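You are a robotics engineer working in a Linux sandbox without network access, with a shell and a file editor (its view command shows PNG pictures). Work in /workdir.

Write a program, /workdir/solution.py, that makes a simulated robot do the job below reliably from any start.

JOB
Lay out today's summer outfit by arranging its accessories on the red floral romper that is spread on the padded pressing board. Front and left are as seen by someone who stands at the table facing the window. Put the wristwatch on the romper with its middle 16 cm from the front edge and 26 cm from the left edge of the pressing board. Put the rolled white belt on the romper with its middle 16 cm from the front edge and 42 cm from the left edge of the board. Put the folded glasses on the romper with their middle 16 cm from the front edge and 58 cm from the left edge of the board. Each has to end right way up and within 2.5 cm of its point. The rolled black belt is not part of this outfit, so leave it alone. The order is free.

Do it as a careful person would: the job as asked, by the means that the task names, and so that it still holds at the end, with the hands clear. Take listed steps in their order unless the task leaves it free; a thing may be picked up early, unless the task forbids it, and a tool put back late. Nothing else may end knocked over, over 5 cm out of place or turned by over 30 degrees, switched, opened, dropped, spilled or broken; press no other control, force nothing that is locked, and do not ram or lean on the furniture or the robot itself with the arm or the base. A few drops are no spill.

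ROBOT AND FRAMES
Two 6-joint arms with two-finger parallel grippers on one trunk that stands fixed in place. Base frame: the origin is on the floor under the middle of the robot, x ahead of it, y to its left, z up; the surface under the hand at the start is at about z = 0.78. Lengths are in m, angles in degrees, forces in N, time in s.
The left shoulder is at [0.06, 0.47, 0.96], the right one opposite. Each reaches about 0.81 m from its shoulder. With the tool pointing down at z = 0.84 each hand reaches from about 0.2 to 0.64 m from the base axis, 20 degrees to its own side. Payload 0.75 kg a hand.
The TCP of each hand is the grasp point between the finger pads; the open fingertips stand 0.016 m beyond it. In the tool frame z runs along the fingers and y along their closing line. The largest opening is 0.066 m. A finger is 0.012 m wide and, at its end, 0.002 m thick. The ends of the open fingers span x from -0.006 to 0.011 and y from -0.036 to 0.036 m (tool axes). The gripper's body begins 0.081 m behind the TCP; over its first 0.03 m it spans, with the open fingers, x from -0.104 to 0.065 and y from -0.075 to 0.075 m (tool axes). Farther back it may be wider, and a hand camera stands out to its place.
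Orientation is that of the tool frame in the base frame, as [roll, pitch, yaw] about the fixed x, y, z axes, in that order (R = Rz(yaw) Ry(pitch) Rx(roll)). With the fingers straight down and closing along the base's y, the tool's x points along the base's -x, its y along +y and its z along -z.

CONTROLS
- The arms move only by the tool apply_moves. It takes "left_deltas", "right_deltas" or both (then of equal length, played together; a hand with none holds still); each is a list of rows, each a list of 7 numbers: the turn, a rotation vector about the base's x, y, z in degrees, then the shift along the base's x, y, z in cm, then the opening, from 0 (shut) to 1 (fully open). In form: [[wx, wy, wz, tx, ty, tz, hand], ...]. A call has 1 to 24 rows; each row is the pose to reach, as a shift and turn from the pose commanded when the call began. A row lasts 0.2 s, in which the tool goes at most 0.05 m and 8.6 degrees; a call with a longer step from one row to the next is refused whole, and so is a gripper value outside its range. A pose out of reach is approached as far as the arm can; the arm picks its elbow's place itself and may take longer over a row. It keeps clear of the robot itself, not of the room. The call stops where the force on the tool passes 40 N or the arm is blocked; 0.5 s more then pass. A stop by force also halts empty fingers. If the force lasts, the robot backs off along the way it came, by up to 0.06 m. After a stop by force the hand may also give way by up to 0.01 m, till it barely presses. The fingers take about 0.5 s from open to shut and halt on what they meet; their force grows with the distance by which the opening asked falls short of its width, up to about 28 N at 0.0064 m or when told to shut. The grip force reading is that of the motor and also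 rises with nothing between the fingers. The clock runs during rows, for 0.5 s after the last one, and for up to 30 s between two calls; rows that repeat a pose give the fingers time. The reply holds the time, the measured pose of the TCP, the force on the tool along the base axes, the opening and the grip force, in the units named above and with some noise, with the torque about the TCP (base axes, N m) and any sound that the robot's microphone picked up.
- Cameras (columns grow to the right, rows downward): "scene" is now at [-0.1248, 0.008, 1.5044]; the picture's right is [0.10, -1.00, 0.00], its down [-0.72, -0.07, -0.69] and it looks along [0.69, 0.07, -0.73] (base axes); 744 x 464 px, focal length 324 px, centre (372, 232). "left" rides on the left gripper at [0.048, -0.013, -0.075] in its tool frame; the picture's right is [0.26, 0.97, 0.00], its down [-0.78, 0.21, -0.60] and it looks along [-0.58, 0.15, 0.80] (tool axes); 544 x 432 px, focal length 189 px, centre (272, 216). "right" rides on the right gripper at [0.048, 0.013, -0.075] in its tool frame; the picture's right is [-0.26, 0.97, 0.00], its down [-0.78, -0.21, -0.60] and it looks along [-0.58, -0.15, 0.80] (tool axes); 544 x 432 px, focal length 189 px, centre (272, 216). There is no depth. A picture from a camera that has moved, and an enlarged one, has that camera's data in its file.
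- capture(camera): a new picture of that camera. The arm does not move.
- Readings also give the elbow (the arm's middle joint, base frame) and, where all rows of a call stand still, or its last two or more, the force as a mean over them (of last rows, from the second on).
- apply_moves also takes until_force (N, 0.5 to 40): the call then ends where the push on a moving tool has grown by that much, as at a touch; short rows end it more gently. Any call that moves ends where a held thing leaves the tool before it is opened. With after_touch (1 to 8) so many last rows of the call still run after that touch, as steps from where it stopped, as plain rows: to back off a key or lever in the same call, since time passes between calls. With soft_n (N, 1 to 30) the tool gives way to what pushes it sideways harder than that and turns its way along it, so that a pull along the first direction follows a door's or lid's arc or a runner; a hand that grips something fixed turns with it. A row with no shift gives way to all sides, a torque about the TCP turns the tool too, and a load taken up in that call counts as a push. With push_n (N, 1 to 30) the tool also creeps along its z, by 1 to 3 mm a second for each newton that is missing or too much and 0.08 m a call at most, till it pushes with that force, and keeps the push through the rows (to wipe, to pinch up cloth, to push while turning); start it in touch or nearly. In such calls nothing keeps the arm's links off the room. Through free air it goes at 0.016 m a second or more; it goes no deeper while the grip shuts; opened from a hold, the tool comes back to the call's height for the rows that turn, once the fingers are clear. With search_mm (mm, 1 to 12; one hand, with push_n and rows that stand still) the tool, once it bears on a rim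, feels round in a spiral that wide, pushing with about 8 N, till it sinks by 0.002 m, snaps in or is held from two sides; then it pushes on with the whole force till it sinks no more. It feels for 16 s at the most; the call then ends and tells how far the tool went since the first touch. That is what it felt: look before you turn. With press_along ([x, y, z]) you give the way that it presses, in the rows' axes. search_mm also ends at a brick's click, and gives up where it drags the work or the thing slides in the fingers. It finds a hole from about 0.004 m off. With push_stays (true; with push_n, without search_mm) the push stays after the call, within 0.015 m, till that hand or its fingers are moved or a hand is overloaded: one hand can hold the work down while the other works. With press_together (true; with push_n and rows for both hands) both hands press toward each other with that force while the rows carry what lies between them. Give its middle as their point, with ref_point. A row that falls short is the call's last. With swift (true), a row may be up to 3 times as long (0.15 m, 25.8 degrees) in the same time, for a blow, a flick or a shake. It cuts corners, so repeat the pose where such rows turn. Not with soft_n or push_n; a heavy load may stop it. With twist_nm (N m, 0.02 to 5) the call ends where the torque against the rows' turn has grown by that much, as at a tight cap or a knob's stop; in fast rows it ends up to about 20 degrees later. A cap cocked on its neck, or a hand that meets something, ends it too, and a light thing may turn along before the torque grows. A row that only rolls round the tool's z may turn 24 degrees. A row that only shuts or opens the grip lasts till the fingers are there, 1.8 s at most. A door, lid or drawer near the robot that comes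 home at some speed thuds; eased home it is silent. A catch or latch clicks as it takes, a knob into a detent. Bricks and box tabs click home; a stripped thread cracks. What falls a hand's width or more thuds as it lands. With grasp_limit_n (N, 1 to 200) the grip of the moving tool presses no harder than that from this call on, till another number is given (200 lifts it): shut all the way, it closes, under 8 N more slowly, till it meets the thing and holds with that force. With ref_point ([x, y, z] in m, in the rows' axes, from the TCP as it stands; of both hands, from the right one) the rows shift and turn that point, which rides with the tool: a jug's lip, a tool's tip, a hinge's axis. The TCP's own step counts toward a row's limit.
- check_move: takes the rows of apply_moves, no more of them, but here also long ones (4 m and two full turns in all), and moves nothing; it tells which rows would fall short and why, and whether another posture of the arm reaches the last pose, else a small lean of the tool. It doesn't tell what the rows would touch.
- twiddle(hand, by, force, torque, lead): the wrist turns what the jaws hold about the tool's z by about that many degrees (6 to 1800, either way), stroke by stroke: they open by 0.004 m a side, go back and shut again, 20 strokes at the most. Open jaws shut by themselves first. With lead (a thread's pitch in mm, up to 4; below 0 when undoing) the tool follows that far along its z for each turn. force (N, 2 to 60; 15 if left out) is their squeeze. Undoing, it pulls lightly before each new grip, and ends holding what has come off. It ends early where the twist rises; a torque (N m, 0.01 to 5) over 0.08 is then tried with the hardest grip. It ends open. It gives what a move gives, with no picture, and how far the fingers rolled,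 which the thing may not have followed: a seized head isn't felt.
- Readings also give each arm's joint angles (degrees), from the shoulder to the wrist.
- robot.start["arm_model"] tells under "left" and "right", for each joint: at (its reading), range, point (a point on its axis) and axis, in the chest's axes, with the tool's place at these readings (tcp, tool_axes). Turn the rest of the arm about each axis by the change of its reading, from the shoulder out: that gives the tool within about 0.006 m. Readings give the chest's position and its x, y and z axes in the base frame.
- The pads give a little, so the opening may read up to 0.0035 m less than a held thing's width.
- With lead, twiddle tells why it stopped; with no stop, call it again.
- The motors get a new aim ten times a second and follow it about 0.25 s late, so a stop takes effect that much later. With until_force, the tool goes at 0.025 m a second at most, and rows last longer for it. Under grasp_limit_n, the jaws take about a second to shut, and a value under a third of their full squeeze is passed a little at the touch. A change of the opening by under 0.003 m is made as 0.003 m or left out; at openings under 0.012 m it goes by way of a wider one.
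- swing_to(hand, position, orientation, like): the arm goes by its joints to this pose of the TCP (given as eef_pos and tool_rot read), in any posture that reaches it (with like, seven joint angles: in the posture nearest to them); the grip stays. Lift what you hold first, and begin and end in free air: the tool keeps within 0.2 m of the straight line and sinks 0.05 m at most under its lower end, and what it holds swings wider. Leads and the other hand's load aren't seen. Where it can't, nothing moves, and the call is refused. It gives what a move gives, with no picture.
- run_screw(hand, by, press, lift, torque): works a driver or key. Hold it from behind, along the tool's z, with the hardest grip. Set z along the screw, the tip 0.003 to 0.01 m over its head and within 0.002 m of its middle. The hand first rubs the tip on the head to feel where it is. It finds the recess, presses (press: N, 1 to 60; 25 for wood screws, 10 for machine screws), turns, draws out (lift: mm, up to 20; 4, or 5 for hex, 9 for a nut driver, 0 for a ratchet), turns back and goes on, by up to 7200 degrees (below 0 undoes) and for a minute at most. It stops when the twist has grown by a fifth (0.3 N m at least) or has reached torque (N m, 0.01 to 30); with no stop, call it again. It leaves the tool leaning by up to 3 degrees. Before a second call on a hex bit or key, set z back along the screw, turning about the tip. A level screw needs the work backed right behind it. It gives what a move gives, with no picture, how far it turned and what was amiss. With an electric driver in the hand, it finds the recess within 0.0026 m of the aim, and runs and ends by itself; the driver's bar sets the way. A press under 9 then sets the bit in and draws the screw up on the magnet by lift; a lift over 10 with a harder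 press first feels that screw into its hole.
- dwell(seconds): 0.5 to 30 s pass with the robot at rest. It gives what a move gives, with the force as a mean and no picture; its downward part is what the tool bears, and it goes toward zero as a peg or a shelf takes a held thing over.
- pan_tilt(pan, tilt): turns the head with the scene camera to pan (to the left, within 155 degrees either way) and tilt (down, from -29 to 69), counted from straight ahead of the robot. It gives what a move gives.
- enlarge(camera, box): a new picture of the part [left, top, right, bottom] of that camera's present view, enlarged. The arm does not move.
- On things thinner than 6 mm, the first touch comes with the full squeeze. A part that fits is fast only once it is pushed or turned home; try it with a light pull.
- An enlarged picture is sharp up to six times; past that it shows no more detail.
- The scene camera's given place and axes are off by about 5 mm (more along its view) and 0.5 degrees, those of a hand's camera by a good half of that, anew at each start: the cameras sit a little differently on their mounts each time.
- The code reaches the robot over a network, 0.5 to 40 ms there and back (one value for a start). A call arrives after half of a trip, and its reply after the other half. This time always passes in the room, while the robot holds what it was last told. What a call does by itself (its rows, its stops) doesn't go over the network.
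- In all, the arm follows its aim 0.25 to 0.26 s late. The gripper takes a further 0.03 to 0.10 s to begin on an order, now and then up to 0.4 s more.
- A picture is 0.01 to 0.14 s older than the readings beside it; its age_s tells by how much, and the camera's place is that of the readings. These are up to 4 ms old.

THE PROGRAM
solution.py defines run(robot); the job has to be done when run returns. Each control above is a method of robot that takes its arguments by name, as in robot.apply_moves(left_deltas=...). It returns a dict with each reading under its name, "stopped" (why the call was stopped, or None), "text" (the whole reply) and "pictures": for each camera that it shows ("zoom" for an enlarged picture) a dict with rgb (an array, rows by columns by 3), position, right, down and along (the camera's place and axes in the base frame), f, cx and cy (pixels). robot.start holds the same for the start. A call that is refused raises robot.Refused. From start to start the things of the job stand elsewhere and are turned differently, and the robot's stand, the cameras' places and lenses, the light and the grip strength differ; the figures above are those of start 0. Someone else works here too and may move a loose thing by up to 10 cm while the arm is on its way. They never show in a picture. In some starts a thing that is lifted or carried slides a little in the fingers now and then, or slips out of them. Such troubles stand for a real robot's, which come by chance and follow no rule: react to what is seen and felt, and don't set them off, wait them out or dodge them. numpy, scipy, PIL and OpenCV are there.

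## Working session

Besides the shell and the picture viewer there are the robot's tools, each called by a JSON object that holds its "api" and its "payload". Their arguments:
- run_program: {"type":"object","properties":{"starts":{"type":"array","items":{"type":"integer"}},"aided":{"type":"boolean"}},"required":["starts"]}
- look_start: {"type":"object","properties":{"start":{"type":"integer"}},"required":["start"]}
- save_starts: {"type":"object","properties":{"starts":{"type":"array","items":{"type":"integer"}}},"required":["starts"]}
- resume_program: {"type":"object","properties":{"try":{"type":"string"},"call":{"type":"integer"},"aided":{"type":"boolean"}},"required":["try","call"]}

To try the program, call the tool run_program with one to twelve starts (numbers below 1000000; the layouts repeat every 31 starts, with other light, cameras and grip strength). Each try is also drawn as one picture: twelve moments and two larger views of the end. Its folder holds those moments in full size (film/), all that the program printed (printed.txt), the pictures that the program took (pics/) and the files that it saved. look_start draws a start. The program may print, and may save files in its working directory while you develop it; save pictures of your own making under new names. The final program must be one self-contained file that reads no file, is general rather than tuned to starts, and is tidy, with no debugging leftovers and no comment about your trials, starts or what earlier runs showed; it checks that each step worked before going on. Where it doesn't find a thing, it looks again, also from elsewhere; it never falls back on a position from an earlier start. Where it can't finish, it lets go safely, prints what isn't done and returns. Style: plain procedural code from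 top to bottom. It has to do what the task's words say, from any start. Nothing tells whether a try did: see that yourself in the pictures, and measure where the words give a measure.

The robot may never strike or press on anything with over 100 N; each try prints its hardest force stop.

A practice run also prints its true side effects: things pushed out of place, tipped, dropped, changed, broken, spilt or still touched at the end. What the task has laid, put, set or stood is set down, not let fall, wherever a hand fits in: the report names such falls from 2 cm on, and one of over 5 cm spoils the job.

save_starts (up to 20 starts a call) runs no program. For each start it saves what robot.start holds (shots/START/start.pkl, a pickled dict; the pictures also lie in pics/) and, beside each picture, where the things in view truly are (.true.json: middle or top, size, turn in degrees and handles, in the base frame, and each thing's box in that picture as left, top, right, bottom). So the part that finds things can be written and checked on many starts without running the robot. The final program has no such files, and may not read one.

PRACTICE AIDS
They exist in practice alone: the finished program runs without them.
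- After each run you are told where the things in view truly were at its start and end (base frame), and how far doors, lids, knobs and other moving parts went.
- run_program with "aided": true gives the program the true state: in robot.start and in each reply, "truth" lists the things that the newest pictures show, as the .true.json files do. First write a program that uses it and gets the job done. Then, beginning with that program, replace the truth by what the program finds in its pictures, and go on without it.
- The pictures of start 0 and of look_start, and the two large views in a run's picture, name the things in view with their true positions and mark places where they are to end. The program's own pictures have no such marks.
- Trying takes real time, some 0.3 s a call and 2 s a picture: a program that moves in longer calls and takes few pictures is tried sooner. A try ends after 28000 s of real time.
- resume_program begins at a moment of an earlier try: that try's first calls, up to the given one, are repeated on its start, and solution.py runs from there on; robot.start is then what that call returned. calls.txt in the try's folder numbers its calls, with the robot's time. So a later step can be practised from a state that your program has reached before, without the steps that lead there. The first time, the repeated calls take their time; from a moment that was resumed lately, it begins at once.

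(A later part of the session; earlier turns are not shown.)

```bash
cd /workdir && sed -n 330,800p main.py
```

```text
# ---------------------------------------------------------------- moving a hand

def attitude(heading, lean, side=0):
    """The tool pointing down, its fingertips leaning toward the heading and to the left of it."""
    return turn('z', heading) * turn('x', side) * turn('y', 180 - lean)


def tool_pose(hand):
    return np.array(READINGS[hand + '_eef_pos']), turn('xyz', READINGS[hand + '_tool_rot'])


def rows_to(hand, position, rotation, shares):
    """Rows that cover the given shares of the way from the measured pose to another one."""
    here, facing = tool_pose(hand)
    way = np.r_[(rotation * facing.inv()).as_rotvec(degrees=True), (position - here) * 100]
    return [(way * share).tolist() + [JAWS[hand] / FULLY_OPEN] for share in shares]


def move(robot, hand, position, rotation, pace=0.03, tries=1, within=0.002):
    """Go straight to a pose, making up for the joints' friction in further tries; False if stopped."""
    for _ in range(tries):
        here, facing = tool_pose(hand)
        angle = np.degrees((rotation * facing.inv()).magnitude())
        count = int(min(max(np.linalg.norm(position - here) / pace, angle / 6), 23)) + 1
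        rows = rows_to(hand, position, rotation, np.arange(1, count + 1) / count)
        READINGS.update(robot.apply_moves(**{hand + '_deltas': rows}))
        if READINGS['stopped']:
            return False
        if np.linalg.norm(position - tool_pose(hand)[0]) < within:
            break
    return True


def creep(robot, hand, position, rotation, way, step=0.005, firm=0.0):
    """Go to a pose in short steps along a line; False if the hand comes to rest on something.

    A touch shows as steps that fall short, or as an upward force beyond the joints' drag.  Friction
    holds the arm still for some steps at first.  Within `firm` of the end the hand gives in sooner.
    """
    left = (position - tool_pose(hand)[0]) @ way
    drags, stalls = [], 0
    while left > 0.001:
        ahead = min(step, left + 0.001)
        if not move(robot, hand, position - way * (left - ahead), rotation):
            return False
        before, left = left, (position - tool_pose(hand)[0]) @ way
        stalls = stalls + 1 if before - left < 0.4 * ahead else 0
        force = READINGS[hand + '_ft_force'][2]
        if way[2] < 0 and force > np.median(drags or 16) + (4 if stalls else 8):
            return False
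        if before - left > 0.6 * ahead:
            drags.append(force)
        if stalls >= (8 if not drags else 2 if left < firm else 3):
            return False
    return True


def ease_off(robot, hand):
    """Take the push off what the hand rests on; the joints' friction keeps it about where it is."""
    here, facing = tool_pose(hand)
    move(robot, hand, here + 0.012 * UP, facing)


def set_jaws(robot, hand, opening, force=200):
    JAWS[hand] = opening
    rows = [[0, 0, 0, 0, 0, 0, opening / FULLY_OPEN]] * 2
    READINGS.update(robot.apply_moves(**{hand + '_deltas': rows}, grasp_limit_n=force))


def holds(hand, name):
    least, most = KINDS[name]['width']
    return least < READINGS[hand + '_opening'] < most


def park(robot, hand):
    """Go up, then beside the work and out of the scene camera's way."""
    here, facing = tool_pose(hand)
    if here[2] < 0.91:
        inward = 0.1 * (SHOULDER[hand] - here) * (1, 1, 0)
        move(robot, hand, np.r_[(here + inward)[:2], 0.94], facing, tries=2, within=0.03)
    move(robot, hand, SHOULDER[hand] + (0.24, 0, 0.06), attitude(0, 0), pace=0.04, tries=2, within=0.03)


# ---------------------------------------------------------------- looking

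def carried(view, position, rotation):
    """A camera's data in the frame in which its present frame has the given pose."""
    axes = {key: rotation.apply(view[key]) for key in ('right', 'down', 'along')}
    return dict(view, position=rotation.apply(view['position']) + position, **axes)


def in_tool_frame(view, hand):
    here, facing = tool_pose(hand)
    return carried(view, -facing.inv().apply(here), facing.inv())


def outline_mask(view, points):
    corners = np.stack(project(view, points), -1).clip(-1e4, 1e4)
    mask = np.zeros(view['rgb'].shape[:2], np.uint8)
    return cv2.fillConvexPoly(mask, cv2.convexHull(np.int32(corners)), 1) > 0


def picture(robot, camera, points):
    """An enlarged picture of the part of the camera's view that holds the points."""
    origin, rotation = (np.zeros(3), Rotation.identity()) if camera == 'scene' else tool_pose(camera)
    u, v = project(carried(CAMERAS[camera], origin, rotation), points)
    height, width = CAMERAS[camera]['rgb'].shape[:2]
    left, top = int(np.clip(u.min(), 0, width - 40)), int(np.clip(v.min(), 0, height - 40))
    box = [left, top, int(np.clip(u.max(), left + 40, width)), int(np.clip(v.max(), top + 40, height))]
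    view = dict(robot.enlarge(camera=camera, box=box)['pictures']['zoom'])
    view['position'] = view['position'] + rotation.apply(MOUNT_ERROR.get(camera, np.zeros(3)))
    view['hidden'] = np.pad(np.zeros(np.subtract(view['rgb'].shape[:2], 2), bool), 1, constant_values=True)
    if camera != 'scene':
        for side in (-1, 1):
            points = around(finger(READINGS[camera + '_opening'], side, 0.07), 0.001)
            view['hidden'] |= outline_mask(view, rotation.apply(points) + origin)
    return view


def look(robot, camera, points, scale):
    """A picture of the points as from above, with so many pixels to the millimetre, and its feature maps."""
    view = from_above(picture(robot, camera, points), points, scale)
    return view, features(view, scale)


def around(points, margin):
    return np.vstack([points + (a * margin, b * margin, 0) for a in (-1, 1) for b in (-1, 1)])


def calibrate_hand(robot, hand):
    """Park the hand and find where its camera sits, from where it shows the fingertips."""
    CAMERAS[hand] = in_tool_frame(robot.start['pictures'][hand], hand)
    views = []
    for _ in range(2):
        here, facing = tool_pose(hand)
        views.append(in_tool_frame(picture(robot, hand, facing.apply(around(finger_edges(8), 0.008)) + here), hand))
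        if len(views) == 1:
            park(robot, hand)
    maps = [{'bright': log_colour(view['rgb']).max(2)} for view in views]
    stages = [(outline_terms('bright', finger_edges, grow), sigma, 6) for grow, sigma in ((3, 2.5), (2, 1), (1, 0.3))]
    match, pose = best_of(fit(view, bright, stages, level(depth * view['along']), (0, 0, 0), (0.002, 0.003, 0, 0))
                          for view, bright in zip(views, maps) for depth in (-0.005, 0, 0.005))
    if match > 0.3:
        MOUNT_ERROR[hand] = -pose[:3]


def find_board(robot, pan, tilt):
    """The pose of the middle of the board's front edge, or None.  Its width also ranges the camera."""
    READINGS.update(robot.pan_tilt(pan=pan, tilt=tilt))
    view = CAMERAS['scene'] = robot.capture(camera='scene')['pictures']['scene']
    colour = log_colour(view['rgb'])
    maps = {'warm': np.tanh(2 * (colour[..., 1] - colour[..., 2]))}
    _, pose = scan(view, maps, outline_terms('warm', board_edges, 12), (0.25, -0.35), (0.7, 0.3), TABLE,
                   range(-20, 21, 2), step=0.006)[0]
    stages = [(outline_terms('warm', board_edges, grow), sigma, 8) for grow, sigma in ((8, 4), (3, 1))]
    match, pose = fit(view, maps, stages, pose, (0, 0, 0), (0.005, 0.01, 0, 1))
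    if match < 0.15:
        return None
    MOUNT_ERROR['scene'] = view['along'] * (TABLE - pose[2]) / view['along'][2]
    return pose + level(MOUNT_ERROR['scene'])


def belt_is_white(view, maps, pose):
    toward = view['position'] - pose[:3]
    angles = np.degrees(np.arctan2(toward[1], toward[0])) + np.arange(-50, 51, 5)
    wall = np.stack([arc(height, 0.041, angles) for height in (0.01, 0.018, 0.026)]) + pose[:3]
    ground = rings(0, (0.08, 0.1), 24)[None] + pose[:3]
    return np.median(sample(maps['white'], view, wall)) > np.median(sample(maps['bright'], view, ground)) - 1.1


def examine(robot, board, name, spot):
    """Look closely for a kind of thing near a spot; gives (match, pose, name of what is there)."""
    kind = KINDS[name]
    spot = np.r_[spot[:2], surface_at(board, spot[:3])]
    view, maps = look(robot, 'scene', around(spot + [(0, 0, 0), (0, 0, 0.04)], 0.04 + np.abs(kind['body']).max()), 2)
    _, pose = scan(view, maps, kind['rough'], spot - 0.03, spot + 0.03, spot[2], kind['yaws'])[0]
    guesses = [resting(board, name, pose + level((0, 0, 0), flip)) for flip in kind['flips']]
    _, pose = fit_thing(view, maps, kind, guesses, (0.003, 0, 3, 15 if kind is KINDS['belt'] else 4))
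    guesses = [resting(board, name, pose + level((ahead, 0, 0))) for ahead in (0, -0.007, 0.007)]
    match, pose = fit_thing(view, maps, kind, guesses, (0.003, 0, 1, 4))
    if kind is KINDS['belt']:
        name = 'belt' if belt_is_white(view, maps, pose) else 'black belt'
    return match, pose, name


def likely_spots(robot, board, name, expected, tiles):
    """Where to look for a thing: first where it should be, then where the whole work area hints at it."""
    if name in expected:
        yield expected[name]
    if not tiles:
        for y in (0.22, -0.3):
            middle = np.array([0.48, y, (TABLE + CLOTH) / 2])
            tiles.append((middle, *look(robot, 'scene', around(middle[None], 0.33), 1)))
    kind = KINDS[name]
    hints = [hint for middle, view, maps in tiles
             for hint in scan(view, maps, kind['rough'], middle - 0.28, middle + 0.28, middle[2], kind['yaws'], 4)]
    for _, spot in sorted(hints, key=lambda hint: -hint[0])[:5]:
        yield spot


def survey(robot, board, expected):
    """The poses of the things that the scene camera finds, by name."""
    things, tiles = {}, []
    for name, kind in KINDS.items():
        best = kind['least']
        for spot in likely_spots(robot, board, name, expected, tiles):
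            if any(other != name and np.linalg.norm((pose - spot)[:2]) < 0.025 for other, pose in things.items()):
                continue
            match, pose, found = examine(robot, board, name, spot)
            if found == name and match > best:
                best, things[name] = match, pose
            if best > kind['sure']:
                break
    return things


def hand_look(robot, hand, name, pose, search=0.0):
    """The pose of a thing near the given one, as the hand has to go by it, or None."""
    kind = KINDS[name]
    core = kind['body'][np.abs(kind['body'][:, 0]) < 0.07]
    view, maps = look(robot, hand, around(placed(core, pose), 0.03 + search), 3)
    if search:
        _, spot = scan(view, maps, kind['rough'], pose[:2] - search, pose[:2] + search, pose[2], [pose[3]])[0]
        pose = np.r_[spot[:3], pose[3:]]
    sight = placed(kind['heart'], pose) - view['position']
    guesses = [pose + level(sight / np.linalg.norm(sight) * depth) for depth in (0, -0.007, 0.007)]
    match, seen = fit_thing(view, maps, kind, guesses, (0.003, 0.006, 3, 3))
    if name == 'belt' or not search:
        seen[3] = pose[3]
    return seen if match > 0.85 * kind['least'] else None


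# ---------------------------------------------------------------- choosing a grasp

def grasps(name):
    """Ways to take a thing, in its own frame: (dislike, TCP, tool rotation, way in, opening)."""
    def grasp(dislike, spot, tip_height, rotation, opening, way=None):
        tips = rotation.apply([(x, y * opening, 0.015) for x in (-0.001, 0.01) for y in (-0.5, 0.5)])
        way = rotation.apply(UP) if way is None else way
        return dislike, np.r_[spot[:2], tip_height - tips[:, 2].min()], rotation, way, opening

    if name == 'watch':
        return [grasp(lean / 60, np.zeros(2), 0.0025, attitude(heading, lean), 0.054, -UP)
                for heading in (0, 180) for lean in (20, 30, 35, 40, 45)]
    if name == 'belt':
        return [grasp(lean / 30, turn('z', heading).apply((0.0085 - 0.00018 * lean, side * 0.0285, 0)), 0.026,
                      attitude(heading, lean), 0.054, attitude(heading, lean + 6).apply(UP))
                for heading in range(0, 360, 15) for side in (-1, 1) for lean in (20, 25, 30)
                if abs((heading + 90 * side + 180) % 360 - 180) > 55]
    return [grasp(lean / 60 + (20 - tip) / 30 + abs(along) * 20, np.array([along, 0.001 + 0.00035 * tip]), 0.008,
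                  attitude(heading, lean, tip if heading else -tip), 0.058)
            for heading in (0, 180) for lean in (10, 18, 25) for tip in (20, 10, 0) for along in (-0.015, 0, 0.015)]


def tool_at(grasp, pose):
    """The tool's position and rotation, and its way in, for a thing at the given pose."""
    _, point, rotation, way, _ = grasp
    lying = turn('zxy', pose[3:])
    return placed(point, pose), lying * rotation, lying.apply(way)


def strain(hand, grasp, pose):
    """How awkward it is for an arm to hold a thing there: stretched, cramped, twisted or with a straight wrist."""
    position, rotation, _ = tool_at(grasp, pose)
    wrist = position - rotation.apply(0.2 * UP) - SHOULDER[hand]
    reach = np.linalg.norm(wrist)
    outward = np.r_[wrist[:2], 0] / np.linalg.norm(wrist[:2])
    if not 0.17 < reach < 0.592 or rotation.apply((-1, 0, 0)) @ outward < -0.45:
        return np.inf
    slope = np.arcsin(wrist[2] / reach) - np.arccos(reach / 0.606)
    bend = np.degrees(np.arccos(rotation.apply(UP) @ (np.cos(slope) * outward + np.sin(slope) * UP)))
    return max(reach - 0.555, 0) * 30 + max(28 - bend, 0) / 8


def crowding(obstacles, points, room):
    return max(room - obstacles.query(points, distance_upper_bound=room)[0].min(), 0) / room


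def obstacles_for(board, things, name):
    """The board's front edge, the other things and the places that are kept for them."""
    edge = path([(0, -500 * BOARD_SIZE[1], 12), (0, 500 * BOARD_SIZE[1], 12)], 0.004)
    others = [placed(KINDS[other]['body'], pose) for other, pose in things.items() if other != name]
    return cKDTree(np.vstack([placed(edge, board)] + others))


def make_plan(robot, board, things, name):
    """The best (hand, grasp, end pose) that is in reach and clear of the other things, or None."""
    pose = things[name]
    obstacles = obstacles_for(board, things, name)
    kept = [rings(0.005, (0.055,), 40) + goal_point(board, other) for other in FROM_LEFT
            if other != name and (other not in things or miss(board, other, things[other]) > NEAR_ENOUGH)]
    neighbours = cKDTree(np.vstack([obstacles.data] + kept))
    ends = [goal_pose(board, name, pose[3] + change) for change in range(-175, 180, 5)]
    ends = [(abs(end[3] - pose[3]) / 90 + 3 * crowding(neighbours, placed(KINDS[name]['body'], end), 0.035), end) for end in ends]
    plans = []
    for grasp in grasps(name):
        body = grasp[2].apply(hand_body(grasp[4])) + grasp[1]
        for hand in SHOULDER:
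            taking = grasp[0] + strain(hand, grasp, pose) + 5 * crowding(obstacles, placed(body, pose), 0.012)
            if np.isfinite(taking):
                costs = [(taking + cost + strain(hand, grasp, end), end) for cost, end in ends]
                ways = [(cost + 5 * crowding(obstacles, placed(body, end), 0.015), hand, grasp, end)
                        for cost, end in costs if np.isfinite(cost)]
                plans += sorted(ways, key=lambda plan: plan[0])[:2]
    for margin in (0.012, 0):
        for _, hand, grasp, end in sorted(plans, key=lambda plan: plan[0])[:40]:
            stops = [tool_at(grasp, stop) for stop in (pose - level((margin, 0, margin)), (pose + end) / 2, end)]
            rows = [rows_to(hand, position, rotation, [1])[0] for position, rotation, _ in stops]
            if 'every row is in reach' in robot.check_move(**{hand + '_deltas': rows})['text']:
                return hand, grasp, end
    return None


def carrying_height(board, things, name, grasp, end):
    """How high the underside of a thing travels: just over the romper, unless something is in its way."""
    obstacles = obstacles_for(board, things, name)
    load = np.vstack([KINDS[name]['body'], grasp[2].apply(hand_body(grasp[4])) + grasp[1]])
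    poses = [things[name] + (end - things[name]) * share for share in np.linspace(0.15, 0.9, 12)]
    for height in CLOTH + np.array([0.022, 0.034, 0.046]):
        if not any(crowding(obstacles, placed(load, level((*pose[:2], height), pose[3])), 0.012) for pose in poses):
            return height
    return CLOTH + 0.058


# ---------------------------------------------------------------- taking and laying down

def off_line(hand, grasp, pose):
    """How far the hand is from the line along which it has to go in."""
    position, _, way = tool_at(grasp, pose)
    return np.linalg.norm(np.cross(position - tool_pose(hand)[0], way))


def withdraw(robot, hand, name):
    """Draw the open fingers up from around a thing, in the plane of their pads."""
    here, facing = tool_pose(hand)
    closing = facing.apply((0, 1, 0))
    way = np.cross(closing, np.cross(UP, closing))
    way /= np.linalg.norm(way)
    creep(robot, hand, here + way * KINDS[name]['straddle'], facing, way, step=0.01)


def take(robot, hand, name, grasp, pose, slack):
    """Grip a thing; gives its pose as the hand found it, or None if the hand is still empty."""
    kind = KINDS[name]
    position, rotation, way = tool_at(grasp, pose)
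    JAWS[hand] = grasp[4]
    over = position - rotation.apply(UP) * (kind['straddle'] + 0.035)
    if not (move(robot, hand, over + 0.05 * UP, rotation, pace=0.04) and move(robot, hand, over, rotation)):
        return None
    seen = hand_look(robot, hand, name, pose, search=0.035)
    if seen is None or np.linalg.norm((seen - pose)[:2]) > slack:
        return None

    for near_enough in (0.0025, 0.003, 0.0035, 0.004, 0.005):
        position, rotation, way = tool_at(grasp, seen)
        move(robot, hand, position - way * kind['straddle'], rotation, tries=3)
        before, seen = seen, hand_look(robot, hand, name, seen)
        if seen is None or np.linalg.norm((seen - before)[:2]) > 0.012:
            return None
        if off_line(hand, grasp, seen) < near_enough:
            break
    else:
        return None

    position, rotation, way = tool_at(grasp, seen)
    if not creep(robot, hand, position, rotation, way, firm=0.006):
        ease_off(robot, hand)
    last = hand_look(robot, hand, name, seen)
    if last is not None:
        seen = last
    if np.linalg.norm(tool_at(grasp, seen)[0] - tool_pose(hand)[0]) < 0.009:
        set_jaws(robot, hand, 0.0, kind['force'])
        if holds(hand, name):
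            return seen
        set_jaws(robot, hand, grasp[4])
    withdraw(robot, hand, name)
    return None


def set_down(robot, hand, name, grasp, pose):
    """Lower the held thing onto the surface at the given pose till it rests there, and let go."""
    position, rotation, _ = tool_at(grasp, pose)
    if READINGS[hand + '_opening'] > 0.003:
        if not creep(robot, hand, position - 0.02 * UP, rotation, -UP, firm=0.032):
            ease_off(robot, hand)
        set_jaws(robot, hand, grasp[4])
        withdraw(robot, hand, name)


def lay_out(robot, board, things, name, slack):
    """One try at bringing a thing to its place; gives the pose where it should be now."""
    plan = make_plan(robot, board, things, name)
    if plan is None:
        return things[name]
    hand, grasp, end = plan
    start = take(robot, hand, name, grasp, things[name], slack)
    if start is None:
        park(robot, hand)
        return things[name]

    hand_offset = start - things[name]
    height = carrying_height(board, things, name, grasp, end)
    for pose, within in ((things[name], 0.005), (end, 0.003)):
        position, rotation, _ = tool_at(grasp, level((*pose[:2], height), pose[3]) + hand_offset)
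        arrived = move(robot, hand, position, rotation, pace=0.02, tries=4, within=within)
        if not arrived:
            break
    if not arrived:
        end = resting(board, name, pose + level(tool_pose(hand)[0] - position))
    set_down(robot, hand, name, grasp, end + hand_offset)
    park(robot, hand)
    return end


def run(robot):
    READINGS.update(robot.start)
    for hand in SHOULDER:
        calibrate_hand(robot, hand)
    board = find_board(robot, -4, 52)
    if board is None:
        print('Not done: the pressing board was not found.')
        return

    tries = dict.fromkeys(FROM_LEFT, 0)
    things = survey(robot, board, {})
    while True:
        waiting = [name for name in FROM_LEFT if name in things and tries[name] < MOST_TRIES
                   and miss(board, name, things[name]) > NEAR_ENOUGH]
        if not waiting:
            break
        name = waiting[0]
        tries[name] += 1
        expected = dict(things, **{name: lay_out(robot, board, things, name, 0.022 if tries[name] == 1 else 0.035)})
        things = survey(robot, board, expected)

    for name in FROM_LEFT:
        if name not in things:
            print(f'Not done: the {name} was not found lying right way up.')
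        elif miss(board, name, things[name]) > 0.025:
            print(f'Not done: the {name} lies {100 * miss(board, name, things[name]):.1f} cm from its point.')
```

```bash
cd /workdir && cat devtail.py build.sh brief.sh ed.py fmt.sh; echo ------; cat bench.py t2.py; echo -----; ls runs
```

```text
# ======== development logging ========
import pickle as _pk, traceback as _tb, time as _time
_LOG = []
_TRUTH = {}
np.set_printoptions(precision=4, suppress=True, linewidth=200)
def _say(s): _LOG.append(dict(kind='txt', s=s))
class _Proxy:
    def __init__(s, r): s.r = r; s.start = r.start; s.Refused = r.Refused; s.n = 0
    def __getattr__(s, k):
        def f(**kw):
            r = getattr(s.r, k)(**kw); s.n += 1
            for t in r.get('truth') or []: _TRUTH[t['name']] = t
            if k in ('enlarge', 'capture'):
                p = list(r['pictures'].values())[0]; i = sum(e['kind'] == 'pic' for e in _LOG)
                p = dict(p); p['rgb'] = cv2.imencode('.png', p['rgb'])[1]
                _LOG.append(dict(kind='pic', c=kw['camera'], tag=_STACK[-1] if _STACK else '', pic=p, truth=r.get('truth'), alltruth=dict(_TRUTH), mount=dict(MOUNT_ERROR), r={a: b for a, b in READINGS.items() if a not in ('pictures', 'truth')}))
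                _say(f'    #{s.n} pic {i} {kw}')
            elif k == 'apply_moves':
                h = 'left' if 'left_deltas' in kw else 'right'; row = np.array(kw[h + '_deltas'][-1])
                d = (np.array(r[h + '_eef_pos']) - READINGS[h + '_eef_pos']) * 1000
                snd = [l for l in r['text'].split('\n') if 'sound' in l or 'short' in l or 'heard' in l]
                _say(f"    #{s.n} t{r['time']:.0f} {h[0]} cmd {np.round(row[3:6]*10,1)} got {np.round(d,1)} at {r[h+'_eef_pos']} F{r[h+'_ft_force']} o {r[h+'_opening']} j6 {r[h+'_joint angles'][5]} {r['stopped'] or ''} {snd or ''}")
            elif k == 'check_move': _say(f"    #{s.n} check {r['text'][:150]!r}")
            return r
        return f
_STACK = []
_NM = {'watch': 'wristwatch', 'belt': 'white belt', 'glasses': 'folded glasses', 'black belt': 'rolled belt'}
def _true(name):
    t = _TRUTH.get(_NM[name])
    return None if t is None else np.r_[t['centre'][:2], t['foot_top_z'][0], t['yaw'], t['tilt']]
def _vs(name, pose):
    t = _true(name)
    if t is None or pose is None: return ''
    return f"vs true {np.round((placed(KINDS[name]['middle'], pose) - t[:3]) * 1000, 1)} yaw {(pose[3]-t[3]+180)%360-180:.0f} tilt {t[4]}"
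def _wrap(name, show):
    g = globals(); f = g[name]
    def w(*a, **k):
        _STACK.append(name + ' ' + ' '.join(x for x in a if isinstance(x, str)))
        if name in ('take', 'set_down', 'lay_out', 'survey', 'withdraw', 'ease_off', 'park'): _say('> ' + _STACK[-1])
        try: r = f(*a, **k)
        finally: _STACK.pop()
        s = show(r, *a, **k)
        if s: _say(f'{name}: {s}')
        return r
    g[name] = w
_M = [0]
def _keep(r, *a): _M[0] = r[0]
def _pose(r, *a, **k): _LOG.append(dict(kind='pose', pose=r, match=_M[0]))
_wrap('fit_thing', _keep)
_wrap('calibrate_hand', lambda r, rb, h: f'{MOUNT_ERROR.get(h)}')
_wrap('examine', lambda r, rb, b, n, s: _pose(r[1]) or f'{n} at {s[:2]} -> {r[2]} m {r[0]:.2f} {r[1]} {_vs(r[2], r[1])}')
_wrap('hand_look', lambda r, rb, h, n, p, **k: _pose(r) or f'{n} m {_M[0]:.2f} {r} change {None if r is None else np.round((r-p)[:4]*[1000,1000,1000,1],1)} {_vs(n, r)}')
_wrap('find_board', lambda r, *a: f'{r} {MOUNT_ERROR}')
_wrap('survey', lambda r, rb, b, e: ' '.join(f'{n} miss {miss(b,n,p)*1000:.0f}' for n, p in r.items() if n in FROM_LEFT) + f' missing {[n for n in KINDS if n not in r]}')
def _plan(r, rb, b, th, n):
    if r is None: return 'NONE'
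    h, g, e = r; z = g[2].apply(UP); R = tool_at(g, th[n])[1]; x = R.apply((-1, 0, 0))
    body = g[2].apply(hand_body(g[4])) + g[1]; ob = obstacles_for(b, th, n)
    return f'{n} {h} point {g[1]} z {z} az {np.degrees(np.arctan2(x[1],x[0])):.0f} turn {e[3]-th[n][3]:.0f} strain {strain(h,g,th[n]):.2f} {strain(h,g,e):.2f} clear {ob.query(placed(body,th[n]))[0].min()*1000:.0f} {ob.query(placed(body,e))[0].min()*1000:.0f}'
_wrap('make_plan', _plan)
_wrap('carrying_height', lambda r, *a: f'{r:.3f}')
_wrap('creep', lambda r, rb, h, p, *a, **k: f'{r} left {np.round((p - tool_pose(h)[0])*1000,1)}')
_wrap('take', lambda r, rb, h, n, g, *a: 'FAILED' if r is None else f'ok width {READINGS[h+"_opening"]} off {np.round((tool_at(g,r)[0]-tool_pose(h)[0])*1000,1)}')
for _n in ('set_down', 'lay_out', 'withdraw', 'ease_off', 'park'): _wrap(_n, lambda *a, **k: '')
_sd = set_down
def set_down(robot, hand, name, grasp, pose):
    _sd(robot, hand, name, grasp, pose)
    _STACK.append('after ' + name); core = KINDS[name]['body'][np.abs(KINDS[name]['body'][:, 0]) < 0.07]
    picture(robot, hand, around(placed(core, pose), 0.025)); _LOG.append(dict(kind='pose', pose=pose))
    _STACK.pop()
_DROPS = set(DROP_TEST)
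_mv = move; _HELD = [None]
_tk = take
def take(robot, hand, name, *a):
    _HELD[0] = name; return _tk(robot, hand, name, *a)
def move(robot, hand, position, rotation, **k):
    if k.get('within') == 0.003 and _HELD[0] in _DROPS:
        _DROPS.discard(_HELD[0]); here = tool_pose(hand)[0]
        rng = np.random.default_rng([int(abs(robot.start['left_eef_pos'][1]) * 1e4), len(_HELD[0])])
        x = 0.465 + rng.uniform(-0.06, 0.015) + (0.02 if _HELD[0] == 'belt' else 0)
        share = max((x - here[0]) / (position[0] - here[0]), 0.1); n = max(int(share * np.linalg.norm(position - here) / 0.02), 2)
        rows = rows_to(hand, position, rotation, np.arange(1, n + 1) / n * share)
        for r in rows[-1:]: r[6] = 0.8
        READINGS.update(robot.apply_moves(**{hand + '_deltas': rows + [rows[-1]]}))
        _say(f'DROP {_HELD[0]} at {x:.3f}'); h, f = tool_pose(hand); _mv(robot, hand, h + 0.04 * UP, f); set_jaws(robot, hand, 0.0); return False
    return _mv(robot, hand, position, rotation, **k)
_run = run
def run(robot):
    p = _Proxy(robot)
    try: _run(p)
    except Exception: _say(_tb.format_exc()); print(_tb.format_exc()[-600:])
    finally:
        _pk.dump(_LOG, open('log.pkl', 'wb'))
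        open('log.txt', 'w').write('\n'.join(e['s'] for e in _LOG if e['kind'] == 'txt') + '\n')
        S = [e['s'] for e in _LOG if e['kind'] == 'txt']
        print('takes', sum(s.startswith('take:') for s in S), 'failed', sum(s == 'take: FAILED' for s in S), [s for s in S if s.startswith('survey:')][-1:])
#!/bin/bash
cd /workdir; if [ "$1" = final ]; then cp main.py solution.py; else (cat main.py; echo; echo "DROP_TEST = '$1'.split()"; cat devtail.py) > solution.py; fi; python -c "import solution"
grep -v '^    #\|^examine\|^> \|^carrying\|^calib' runs/$1/log.txt | cut -c1-${2:-170}
def rep(a,b,f='main.py'):
    s=open(f).read(); assert s.count(a)==1,(s.count(a),a); open(f,'w').write(s.replace(a,b))
def func(name,new,f='main.py'):
    import re
    s=open(f).read(); m=re.search(r'^def '+name+r'\(.*?(?=^\S|\Z)',s[s.index('def '+name+'('):].replace('\n','\n',1),re.S|re.M)
    i=s.index('\ndef '+name+'(')+1; j=s.index('\n',i)
    m=re.search(r'\n\n\n(?=\S)',s[j:]); k=j+m.start()+1 if m else len(s)
    open(f,'w').write(s[:i]+new.strip('\n')+'\n'+s[k:])
cut -d' ' -f1-3,5- | sed 's/_start/s/; s/hand_look//; s/ [0-9.]*s$//; s/z0.78 //' | tr -s ' ' | paste - - -
------
from sh3 import *
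from main import *
import glob,os
NM={'watch':'wristwatch','belt':'white belt','glasses':'folded glasses','black belt':'rolled belt'}
def tpose(e,n):
    t=e['alltruth'][NM[n]]; z=CLOTH if t['foot_top_z'][0]>.787 else TABLE
    return level(np.r_[t['centre'][:2],z]-turn('z',t['yaw']).apply(KINDS[n]['middle']),t['yaw'])
_C={}
def run_(d):
    if d not in _C: _C[d]=load('runs/'+d)
    return _C[d]
def inview(e,n):
    if NM[n] not in e['alltruth']: return False
    v=fitview(e); u,w=project(v,placed(KINDS[n]['heart'],tpose(e,n))); H,W=v['rgb'].shape[:2]
    return .25*W<u<.75*W and .2*H<w<.8*H
g=lambda a,lo,hi:np.dstack([np.uint8(np.clip((a-lo)/(hi-lo),0,1)*255)]*3)
def overlay(v,pts,col=(0,255,0)):
    a=np.ascontiguousarray(v['rgb']).copy(); u,w=project(v,pts)
    for x,y in zip(u,w): cv2.circle(a,(int(x),int(y)),1,col,-1)
    return a
from bench import *
import main as P, time
np.set_printoptions(precision=1,suppress=True,linewidth=200)
board=level([.465,-.07,.78])
cur=[None]
def pic(robot,c,pts): return fitview(cur[0])
P.picture=pic
M=[0]; ft=P.fit_thing
def ft2(*a):
    r=ft(*a); M[0]=r[0]; M[1:]=[a[0]]; return r
P.fit_thing=ft2
if __name__=='__main__':
  mode=sys.argv[1]; names=sys.argv[2].split(','); ims=[];lab=[]
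  for d in sys.argv[3:]:
    for n in names:
      seen=set()
      for i,e in enumerate(run_(d)):
        w=e['tag'].split(' ')
        if not e['tag'].endswith(n) or 'black' in e['tag'] or NM[n] not in e['alltruth']: continue
        cur[0]=e; p=tpose(e,n); t0=time.time()
        if mode=='scene' and w[0]=='examine':
            v=fitview(e); H,W=v['rgb'].shape[:2]
            ray=v['along']+v['right']*(W/2-v['cx'])/v['f']+v['down']*(H/2-v['cy'])/v['f']; c=v['position']+ray*(.8-v['position'][2])/ray[2]
            key=tuple(np.round(np.r_[c[:2]/.03,p[:2]/.01]))
            if key in seen: continue
            seen.add(key); there=np.linalg.norm((c-p[:3])[:2])<.035
            m,q,nn=P.examine(None,board,n,p+level([.008,-.008,0]) if there else c)
            print(d,i,n,'THERE' if there else 'none',f'z{p[2]} m {m:.2f} {nn}',(q-p)*[1000,1000,1000,1,1,1] if there else '',f'{time.time()-t0:.1f}s')
        if mode=='hand' and w[0] in('hand_look','after'):
            q=P.hand_look(None,e['c'],n,p,search=.03); m=M[0]; h=np.array(e['r'][e['c']+'_eef_pos'])[2]-p[2]
            print(d,i,w[0],n,f'z{p[2]} h {h*1000:.0f} m {m:.2f}',None if q is None else (q-p)*[1000,1000,1000,1,1,1],f'{time.time()-t0:.1f}s')
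            if q is not None or 1: ims.append(overlay(M[1],placed(np.vstack([t[1] for t in KINDS[n]['fine'] if t[2]>0]),p if q is None else q))); lab.append(f'{d} {i} {m:.2f}')
  if ims: sheet(ims[:40],lab[:40],320)
-----
003_start0
004_start9
005_start9
006_start0
006_start1
006_start10
006_start11
006_start14
006_start18
006_start3
006_start4
006_start7
006_start8
007_start9
008_start1
008_start7
008_start8
008_start9
009_start0
009_start3
009_start4
009_start7
009_start8
009_start9
010_start1
010_start2
010_start5
010_start6
```

```bash
cd /workdir && cat sh3.py sh2.py t6.py t5.py; bash brief.sh 010_start2; echo; bash brief.sh 010_start6
```

```text
from sh2 import *
import main as P
def fitview(e,mount=True):
    v=dict(e['pic']); c=e['c']; v['hidden']=np.pad(np.zeros(np.subtract(v['rgb'].shape[:2],2),bool),1,constant_values=True)
    P.READINGS.update(e['r'])
    o,R=(np.zeros(3),P.Rotation.identity()) if c=='scene' else P.tool_pose(c)
    v['position']=v['position']+R.apply(e['mount'].get(c,np.zeros(3)))
    if c!='scene':
        for s in(-1,1): v['hidden']|=P.outline_mask(v,R.apply(P.around(P.finger(e['r'][c+'_opening'],s,.07),.001))+o)
    return v
if __name__=='__main__':
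    ims=[];lab=[]
    for spec in sys.argv[2:]:
        d,pat=spec.split(':'); L=load('runs/'+d)
        idx=[int(a) for a in pat.split(',')] if pat[0].isdigit() else [i for i,e in enumerate(L) if all(w in e['tag']+' '+e['c'] for w in pat.split('+'))]
        for i in idx: ims.append(L[i]['pic']['rgb']); lab.append(f"{d} {i} {L[i]['tag']}")
    sheet(ims[:30],lab[:30],int(sys.argv[1]))
import sys,pickle,cv2,numpy as np
from PIL import Image,ImageDraw
def load(d):
    L=[];
    for e in pickle.load(open(d+'/log.pkl','rb')):
        if e['kind']=='pic':
            e['pic']=dict(e['pic'],rgb=cv2.imdecode(e['pic']['rgb'],1)); L.append(e)
        elif e['kind']=='pose' and L: L[-1]['pose']=e['pose']
    return L
def sheet(ims,labels,W=400,out='pics/a.png',nc=None):
    H=int(W*.72); nc=nc or max(1,1600//W)
    m=Image.new('RGB',(W*min(nc,len(ims)),H*((len(ims)+nc-1)//nc)))
    for j,(a,l) in enumerate(zip(ims,labels)):
        im=Image.fromarray(a); s=min(W/im.width,H/im.height); im=im.resize((int(im.width*s),int(im.height*s)),Image.LANCZOS); ImageDraw.Draw(im).text((3,3),l,fill=(0,255,0))
        m.paste(im,((j%nc)*W,(j//nc)*H))
    m.save(out)
if __name__=='__main__':
    L=load(sys.argv[1])
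    if len(sys.argv)==2: print([(i,e['c'],e['tag']) for i,e in enumerate(L)]); sys.exit()
    idx=[i for i,e in enumerate(L) if e['c']!='scene'][4:] if sys.argv[2]=='hand' else [int(a) for a in sys.argv[2].split(',')]
    sheet([L[i]['pic']['rgb'] for i in idx],[f"{i} {L[i]['tag']}" for i in idx],int(sys.argv[3]) if len(sys.argv)>3 else 400)
from bench import *
np.set_printoptions(precision=2,suppress=True,linewidth=200)
for d in sorted(glob.glob('runs/009_*')+glob.glob('runs/010_*')):
    L=load(d); out=d[5:]
    E=[e for e in L if e['tag']=='examine watch' and inview(e,'watch')]
    for e in (E[0],E[-1]):
        p=tpose(e,'watch'); v=from_above(fitview(e),around(p[None,:3],.15),2); M=features(v,2); c=log_colour(v['rgb'])
        m,q=fit_thing(v,M,KINDS['watch'],[p,p+level((.008,0,0)),p-level((.008,0,0))],(.005,0,0,2))
        f=lambda pts:np.array([np.median(sample(a,v,placed(pts,q)[None])) for a in (c[...,0]-c[...,1],c[...,1]-c[...,2])])
        out+=f' | z{p[2]} strap{f(strap((-4,0,4)))} ground{f(strap((-25,25)))}'
    print(out)
from main import *
import time
np.set_printoptions(precision=3,suppress=True)
class Rb:
    def check_move(s,**k): return {'text':'every row is in reach'}
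READINGS.update({h+'_eef_pos':[.3,0,1] for h in SHOULDER}); READINGS.update({h+'_tool_rot':[180,0,180] for h in SHOULDER})
for by in(-.07,-.12):
  board=np.array([.465,by,.78,0])
  th={'watch':np.array([.33,.13,.78,90]),'belt':np.array([.32,-.15,.78,0]),'glasses':np.array([.33,-.31,.78,0]),'black belt':np.array([.33,-.4,.78,0])}
  for n in FROM_LEFT:
    t=time.time(); h,g,e=make_plan(Rb(),board,th,n); z=g[2].apply(UP)
    print(n,h,g[1],'lean',round(np.degrees(np.arccos(-z[2]))),'head',round(np.degrees(np.arctan2(z[1],z[0]))),'turn',e[3]-th[n][3],strain(h,g,th[n]),round(strain(h,g,e),2),round(time.time()-t,1)); th[n]=e
find_board: [ 0.4777 -0.0686  0.78   -0.2288  0.      0.    ] {'left': array([-0.0025,  0.0032,  0.0002]), 'right': array([ 0.0024,  0.0008, -0.0008]), 'scene': array([ 0
survey: watch miss 323 belt miss 287 glasses miss 272 missing []
make_plan: watch left point [0.     0.     0.0202] z [-0.7071  0.     -0.7071] az -89 turn 40 strain 0.00 0.22 clear 48 49
hand_look: watch m 0.86 [ 0.358   0.2816  0.774  91.4991  0.      0.    ] change [-17.7   3.5  -6.    0.6] vs true [-7.   3.6 -5. ] yaw 1 tilt 1.0
hand_look: watch m 0.98 [ 0.3578  0.2802  0.7749 91.4991  0.      0.    ] change [-0.2 -1.3  1.   0. ] vs true [-7.2  2.2 -4.1] yaw 1 tilt 1.0
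creep: True left [-0.8 -0.1  1. ]
hand_look: watch m 0.80 [ 0.3573  0.2822  0.7754 91.4991  0.      0.    ] change [-0.5  2.   0.4  0. ] vs true [-7.7  4.2 -3.6] yaw 1 tilt 1.0
take: ok width 0.0385 off [-2.   1.7  1.9]
DROP watch at 0.476
survey: watch miss 207 belt miss 287 glasses miss 271 missing []
make_plan: watch left point [0.     0.     0.0202] z [-0.7071  0.     -0.7071] az -116 turn 45 strain 0.00 0.13 clear 19 49
hand_look: watch m 0.29 None change None 
take: FAILED
survey: watch miss 207 belt miss 287 glasses miss 271 missing []
make_plan: watch left point [0.     0.     0.0202] z [-0.7071  0.     -0.7071] az -118 turn 45 strain 0.00 0.13 clear 19 50
hand_look: watch m 0.24 None change None 
take: FAILED
survey: watch miss 207 belt miss 287 glasses miss 271 missing []
make_plan: watch left point [0.     0.     0.0202] z [-0.7071  0.     -0.7071] az -117 turn 45 strain 0.00 0.13 clear 19 50
hand_look: watch m 0.27 None change None 
take: FAILED
survey: watch miss 207 belt miss 287 glasses miss 271 missing []
make_plan: belt right point [ 0.0031 -0.0285  0.044 ] z [ 0.5    0.    -0.866] az 0 turn 15 strain 0.00 0.94 clear 17 92
hand_look: belt m 0.90 [ 0.3349 -0.1521  0.7781  0.3541  0.      0.    ] change [-8.  -1.8 -1.9  0. ] vs true [ 2.5 -2.  -0.9] yaw 0 tilt 1.0
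hand_look: belt m 1.04 [ 0.3336 -0.151   0.7779  0.3541  0.      0.    ] change [-1.4  1.1 -0.2  0. ] vs true [ 1.2 -0.9 -1.1] yaw 0 tilt 1.0
creep: True left [-1.2 -0.4  1.7]
hand_look: belt m 0.92 [ 0.3345 -0.1509  0.7779  0.3541  0.      0.    ] change [ 0.9  0.1 -0.   0. ] vs true [ 1.1 -0.8 -1.1] yaw 0 tilt 1.0
take: ok width 0.0338 off [-0.6 -0.3  2. ]
DROP belt at 0.450
survey: watch miss 207 belt miss 199 glasses miss 271 missing []
make_plan: belt right point [ 0.0031 -0.0285  0.044 ] z [ 0.5    0.    -0.866] az 3 turn 10 strain 0.00 0.96 clear 39 92
hand_look: belt m 0.94 [ 0.419  -0.128   0.7834  3.3017  0.802  -6.4693] change [-8.8 -1.4 -1.6  0. ] vs true [ 3.5 -0.9  8.6] yaw -1 tilt 8.0
hand_look: belt m 1.10 [ 0.4183 -0.1268  0.7832  3.3017  0.802  -6.4693] change [-0.7  1.2 -0.2  0. ] vs true [2.8 0.3 8.4] yaw -1 tilt 8.0
hand_look: belt m 1.11 [ 0.4185 -0.1262  0.7837  3.3017  0.802  -6.4693] change [0.1 0.6 0.6 0. ] vs true [3.  1.  8.9] yaw -1 tilt 8.0
hand_look: belt m 1.09 [ 0.4184 -0.1265  0.7835  3.3017  0.802  -6.4693] change [-0.1 -0.3 -0.2  0. ] vs true [2.9 0.7 8.8] yaw -1 tilt 8.0
creep: True left [ 0.4  0.4 -0.7]
hand_look: belt m 1.00 [ 0.4182 -0.1266  0.7832  3.3017  0.802  -6.4693] change [-0.2 -0.1 -0.4  0. ] vs true [2.7 0.5 8.4] yaw -1 tilt 8.0
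take: ok width 0.0326 off [-0.2 -0.4 -1. ]
creep: False left [ -1.2  -2.3 -20.9]
creep: True left [-0.5 -0.7 -0.8]
survey: watch miss 207 belt miss 5 glasses miss 271 missing []
make_plan: glasses right point [0.     0.008  0.0347] z [ 0.4226 -0.31   -0.8517] az 8 turn 20 strain 0.00 0.00 clear 79 44
hand_look: glasses m 0.55 [ 0.3594 -0.2457  0.7833  2.1497  0.      0.    ] change [-7.  -1.7  3.3  2.7] vs true [ 2.4 -3.7  3.3] yaw 2 tilt 0.0
hand_look: glasses m 0.57 [ 0.3579 -0.2441  0.7841  2.1497  0.      0.    ] change [-1.5  1.6  0.8  0. ] vs true [ 0.9 -2.1  4.1] yaw 2 tilt 0.0
creep: True left [0.5 1.8 1.4]
hand_look: glasses m 0.45 [ 0.3591 -0.2436  0.7844  2.1497  0.      0.    ] change [1.2 0.5 0.3 0. ] vs true [ 2.1 -1.6  4.4] yaw 2 tilt 0.0
take: ok width 0.0392 off [0.8 1.3 2. ]
DROP glasses at 0.438
survey: watch miss 207 belt miss 5 glasses miss 220 missing []
make_plan: glasses right point [0.     0.008  0.0347] z [ 0.4226 -0.31   -0.8517] az 11 turn 15 strain 0.00 0.02 clear 52 43
hand_look: glasses m 0.60 [ 0.4021 -0.239   0.7895  5.4057  0.      0.    ] change [-14.8   0.    9.5   3.9] vs true [ 2.1 -4.   9.5] yaw 2 tilt 5.0
hand_look: glasses m 0.55 [ 0.3993 -0.2374  0.7906  5.4057  0.      0.    ] change [-2.8  1.6  1.   0. ] vs true [-0.7 -2.4 10.6] yaw 2 tilt 5.0
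creep: True left [-0.6  1.3  0.1]
hand_look: glasses m 0.41 [ 0.4008 -0.2377  0.7882  5.4057  0.      0.    ] change [ 1.4 -0.3 -2.4  0. ] vs true [ 0.8 -2.7  8.2] yaw 2 tilt 5.0
take: ok width 0.0392 off [ 0.   0.8 -2.1]
creep: False left [ -2.4  -1.8 -13.2]
creep: True left [ 0.5 -1.   0.2]
survey: watch miss 207 belt miss 5 glasses miss 1 missing []

find_board: [ 0.4733 -0.0652  0.78   -0.0352  0.      0.    ] {'left': array([ 0.0025, -0.0035, -0.0013]), 'right': array([ 0.0041, -0.0019, -0.0036]), 'scene': array([ 0
survey: watch miss 203 belt miss 321 glasses miss 278 missing []
make_plan: watch left point [0.     0.     0.0205] z [-0.5736  0.     -0.8192] az -88 turn 45 strain 0.00 0.54 clear 5 63
hand_look: watch m 0.74 [ 0.4216  0.1217  0.7752 83.7047  0.      0.    ] change [-10.7   0.3  -4.8  -8. ] vs true [-4.4  3.7 -3.8] yaw -6 tilt 1.0
hand_look: watch m 0.77 [ 0.4223  0.1177  0.7761 83.7047  0.      0.    ] change [ 0.7 -4.   0.9  0. ] vs true [-3.7 -0.3 -2.9] yaw -6 tilt 1.0
hand_look: watch m 0.77 [ 0.4229  0.118   0.7758 83.7047  0.      0.    ] change [ 0.6  0.4 -0.3  0. ] vs true [-3.1  0.  -3.2] yaw -6 tilt 1.0
creep: True left [-0.3 -0.1  0. ]
hand_look: watch m 0.84 [ 0.4206  0.118   0.7764 83.7047  0.      0.    ] change [-2.4 -0.   0.6  0. ] vs true [-5.4 -0.  -2.6] yaw -6 tilt 1.0
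take: ok width 0.0386 off [-2.8 -0.2  1.1]
survey: watch miss 201 belt miss 321 glasses miss 278 missing []
make_plan: watch left point [0.     0.     0.0204] z [-0.6428  0.     -0.766 ] az -88 turn 45 strain 0.00 0.12 clear 3 55
hand_look: watch m 0.74 [ 0.4226  0.1243  0.7735 85.0376  0.      0.    ] change [-12.   -0.3  -6.5  -7.4] vs true [-5.4  3.3 -5.5] yaw -6 tilt 1.0
hand_look: watch m 0.74 [ 0.4238  0.12    0.7751 85.0376  0.      0.    ] change [ 1.2 -4.3  1.6  0. ] vs true [-4.2 -1.  -3.9] yaw -6 tilt 1.0
hand_look: watch m 0.76 [ 0.4246  0.1208  0.7751 85.0376  0.      0.    ] change [0.8 0.8 0.  0. ] vs true [-3.4 -0.2 -3.9] yaw -6 tilt 1.0
creep: False left [-1.  -0.6 -4.4]
hand_look: watch m 0.83 [ 0.4224  0.121   0.7755 85.0376  0.      0.    ] change [-2.2  0.3  0.3  0. ] vs true [-5.6  0.  -3.5] yaw -6 tilt 1.0
take: ok width 0.0384 off [-1.8 -1.4 -3.3]
survey: watch miss 196 belt miss 321 glasses miss 278 missing []
make_plan: watch left point [0.     0.     0.0204] z [-0.6428  0.     -0.766 ] az -88 turn 45 strain 0.00 0.12 clear 2 55
hand_look: watch m 0.68 [ 0.4277  0.1201  0.7732 84.5553  0.      0.    ] change [-11.1  -0.8  -6.8  -7.4] vs true [-5.3  3.1 -5.8] yaw -5 tilt 1.0
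hand_look: watch m 0.74 [ 0.4279  0.1171  0.7754 84.5553  0.      0.    ] change [ 0.2 -3.   2.3  0. ] vs true [-5.1  0.1 -3.6] yaw -5 tilt 1.0
creep: False left [-1.8 -0.  -7.4]
hand_look: watch m 0.80 [ 0.4272  0.1166  0.7752 84.5553  0.      0.    ] change [-0.7 -0.4 -0.2  0. ] vs true [-5.8 -0.4 -3.8] yaw -5 tilt 1.0
creep: True left [ 0.3  0.2 -0.8]
take: FAILED
survey: watch miss 203 belt miss 321 glasses miss 278 missing []
make_plan: watch left point [0.     0.     0.0205] z [-0.5736  0.     -0.8192] az -87 turn 45 strain 0.00 0.53 clear 6 63
hand_look: watch m 0.72 [ 0.4215  0.1195  0.7756 84.9242  0.      0.    ] change [-10.2  -0.8  -4.4  -7.9] vs true [-3.5  2.5 -3.4] yaw -5 tilt 1.0
hand_look: watch m 0.77 [ 0.4219  0.1166  0.776  84.9242  0.      0.    ] change [ 0.4 -2.9  0.4  0. ] vs true [-3.1 -0.4 -3. ] yaw -5 tilt 1.0
creep: True left [ 1.2 -0.8 -0.2]
hand_look: watch m 0.83 [ 0.4201  0.1171  0.7767 84.9242  0.      0.    ] change [-1.8  0.4  0.7  0. ] vs true [-4.9  0.1 -2.3] yaw -5 tilt 1.0
take: ok width 0.0385 off [-0.4  0.2  1.1]
DROP watch at 0.468
survey: watch miss 191 belt miss 321 glasses miss 278 missing []
make_plan: belt right point [ 0.0031 -0.0285  0.044 ] z [ 0.5    0.    -0.866] az 1 turn 15 strain 0.00 0.91 clear 42 92
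hand_look: belt m 1.23 [ 0.2875 -0.1293  0.7789  0.7291  0.      0.    ] change [-12.1   3.8  -1.1   0. ] vs true [-3.9  6.9 -0.1] yaw 1 tilt 1.0
hand_look: belt m 1.16 [ 0.2862 -0.1283  0.7785  0.7291  0.      0.    ] change [-1.2  1.  -0.4  0. ] vs true [-5.1  8.  -0.5] yaw 1 tilt 1.0
creep: True left [ 0.1 -0.4  1.3]
hand_look: belt m 1.08 [ 0.2855 -0.129   0.7779  0.7291  0.      0.    ] change [-0.8 -0.7 -0.6  0. ] vs true [-5.9  7.2 -1.1] yaw 1 tilt 1.0
take: ok width 0.0328 off [-1.8 -1.4  0.4]
DROP belt at 0.459
survey: watch miss 191 belt miss 310 glasses miss 278 missing []
make_plan: belt right point [ 0.0169 -0.0231  0.044 ] z [ 0.433  0.25  -0.866] az -42 turn 60 strain 0.00 1.07 clear 35 92
hand_look: belt m 1.25 [  0.3279  -0.1439   0.7787 288.2399   0.       0.    ] change [-7.5  5.9 -1.3  0. ] vs true [-1.9  7.2 -0.3] yaw 2 tilt 1.0
hand_look: belt m 1.06 [  0.327   -0.1435   0.7785 288.2399   0.       0.    ] change [-0.9  0.4 -0.2  0. ] vs true [-2.8  7.6 -0.5] yaw 2 tilt 1.0
creep: True left [-1.1 -0.6  0.6]
hand_look: belt m 0.96 [  0.3263  -0.1439   0.7781 288.2399   0.       0.    ] change [-0.7 -0.4 -0.4  0. ] vs true [-3.5  7.2 -0.9] yaw 2 tilt 1.0
take: ok width 0.0335 off [-2.6 -0.8  0.4]
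creep: False left [ -1.1   0.2 -35.9]
creep: False left [1.3 0.1 2.2]
survey: watch miss 191 belt miss 9 glasses miss 283 missing []
make_plan: glasses right point [0.     0.008  0.0347] z [ 0.4226 -0.31   -0.8517] az 11 turn 15 strain 0.00 0.00 clear 52 59
hand_look: glasses m 0.57 [ 0.3467 -0.2627  0.7844  6.3697  0.      0.    ] change [-6.4  4.3  4.4  4.8] vs true [0.7 6.3 4.4] yaw 4 tilt 0.0
hand_look: glasses m 0.59 [ 0.345  -0.2623  0.7841  6.3697  0.      0.    ] change [-1.7  0.5 -0.3  0. ] vs true [-1.   6.7  4.1] yaw 4 tilt 0.0
creep: True left [-1.1 -2.  -0.8]
hand_look: glasses m 0.48 [ 0.3431 -0.2627  0.7833  6.3697  0.      0.    ] change [-2.  -0.4 -0.8  0. ] vs true [-2.9  6.3  3.3] yaw 4 tilt 0.0
take: ok width 0.0393 off [-4.7 -2.3 -0.9]
DROP glasses at 0.417
survey: watch miss 191 belt miss 10 glasses miss 278 missing []
make_plan: NONE
survey: watch miss 191 belt miss 10 glasses miss 272 missing []
make_plan: NONE
survey: watch miss 191 belt miss 9 glasses miss 278 missing []
make_plan: NONE
survey: watch miss 191 belt miss 10 glasses miss 278 missing []
```

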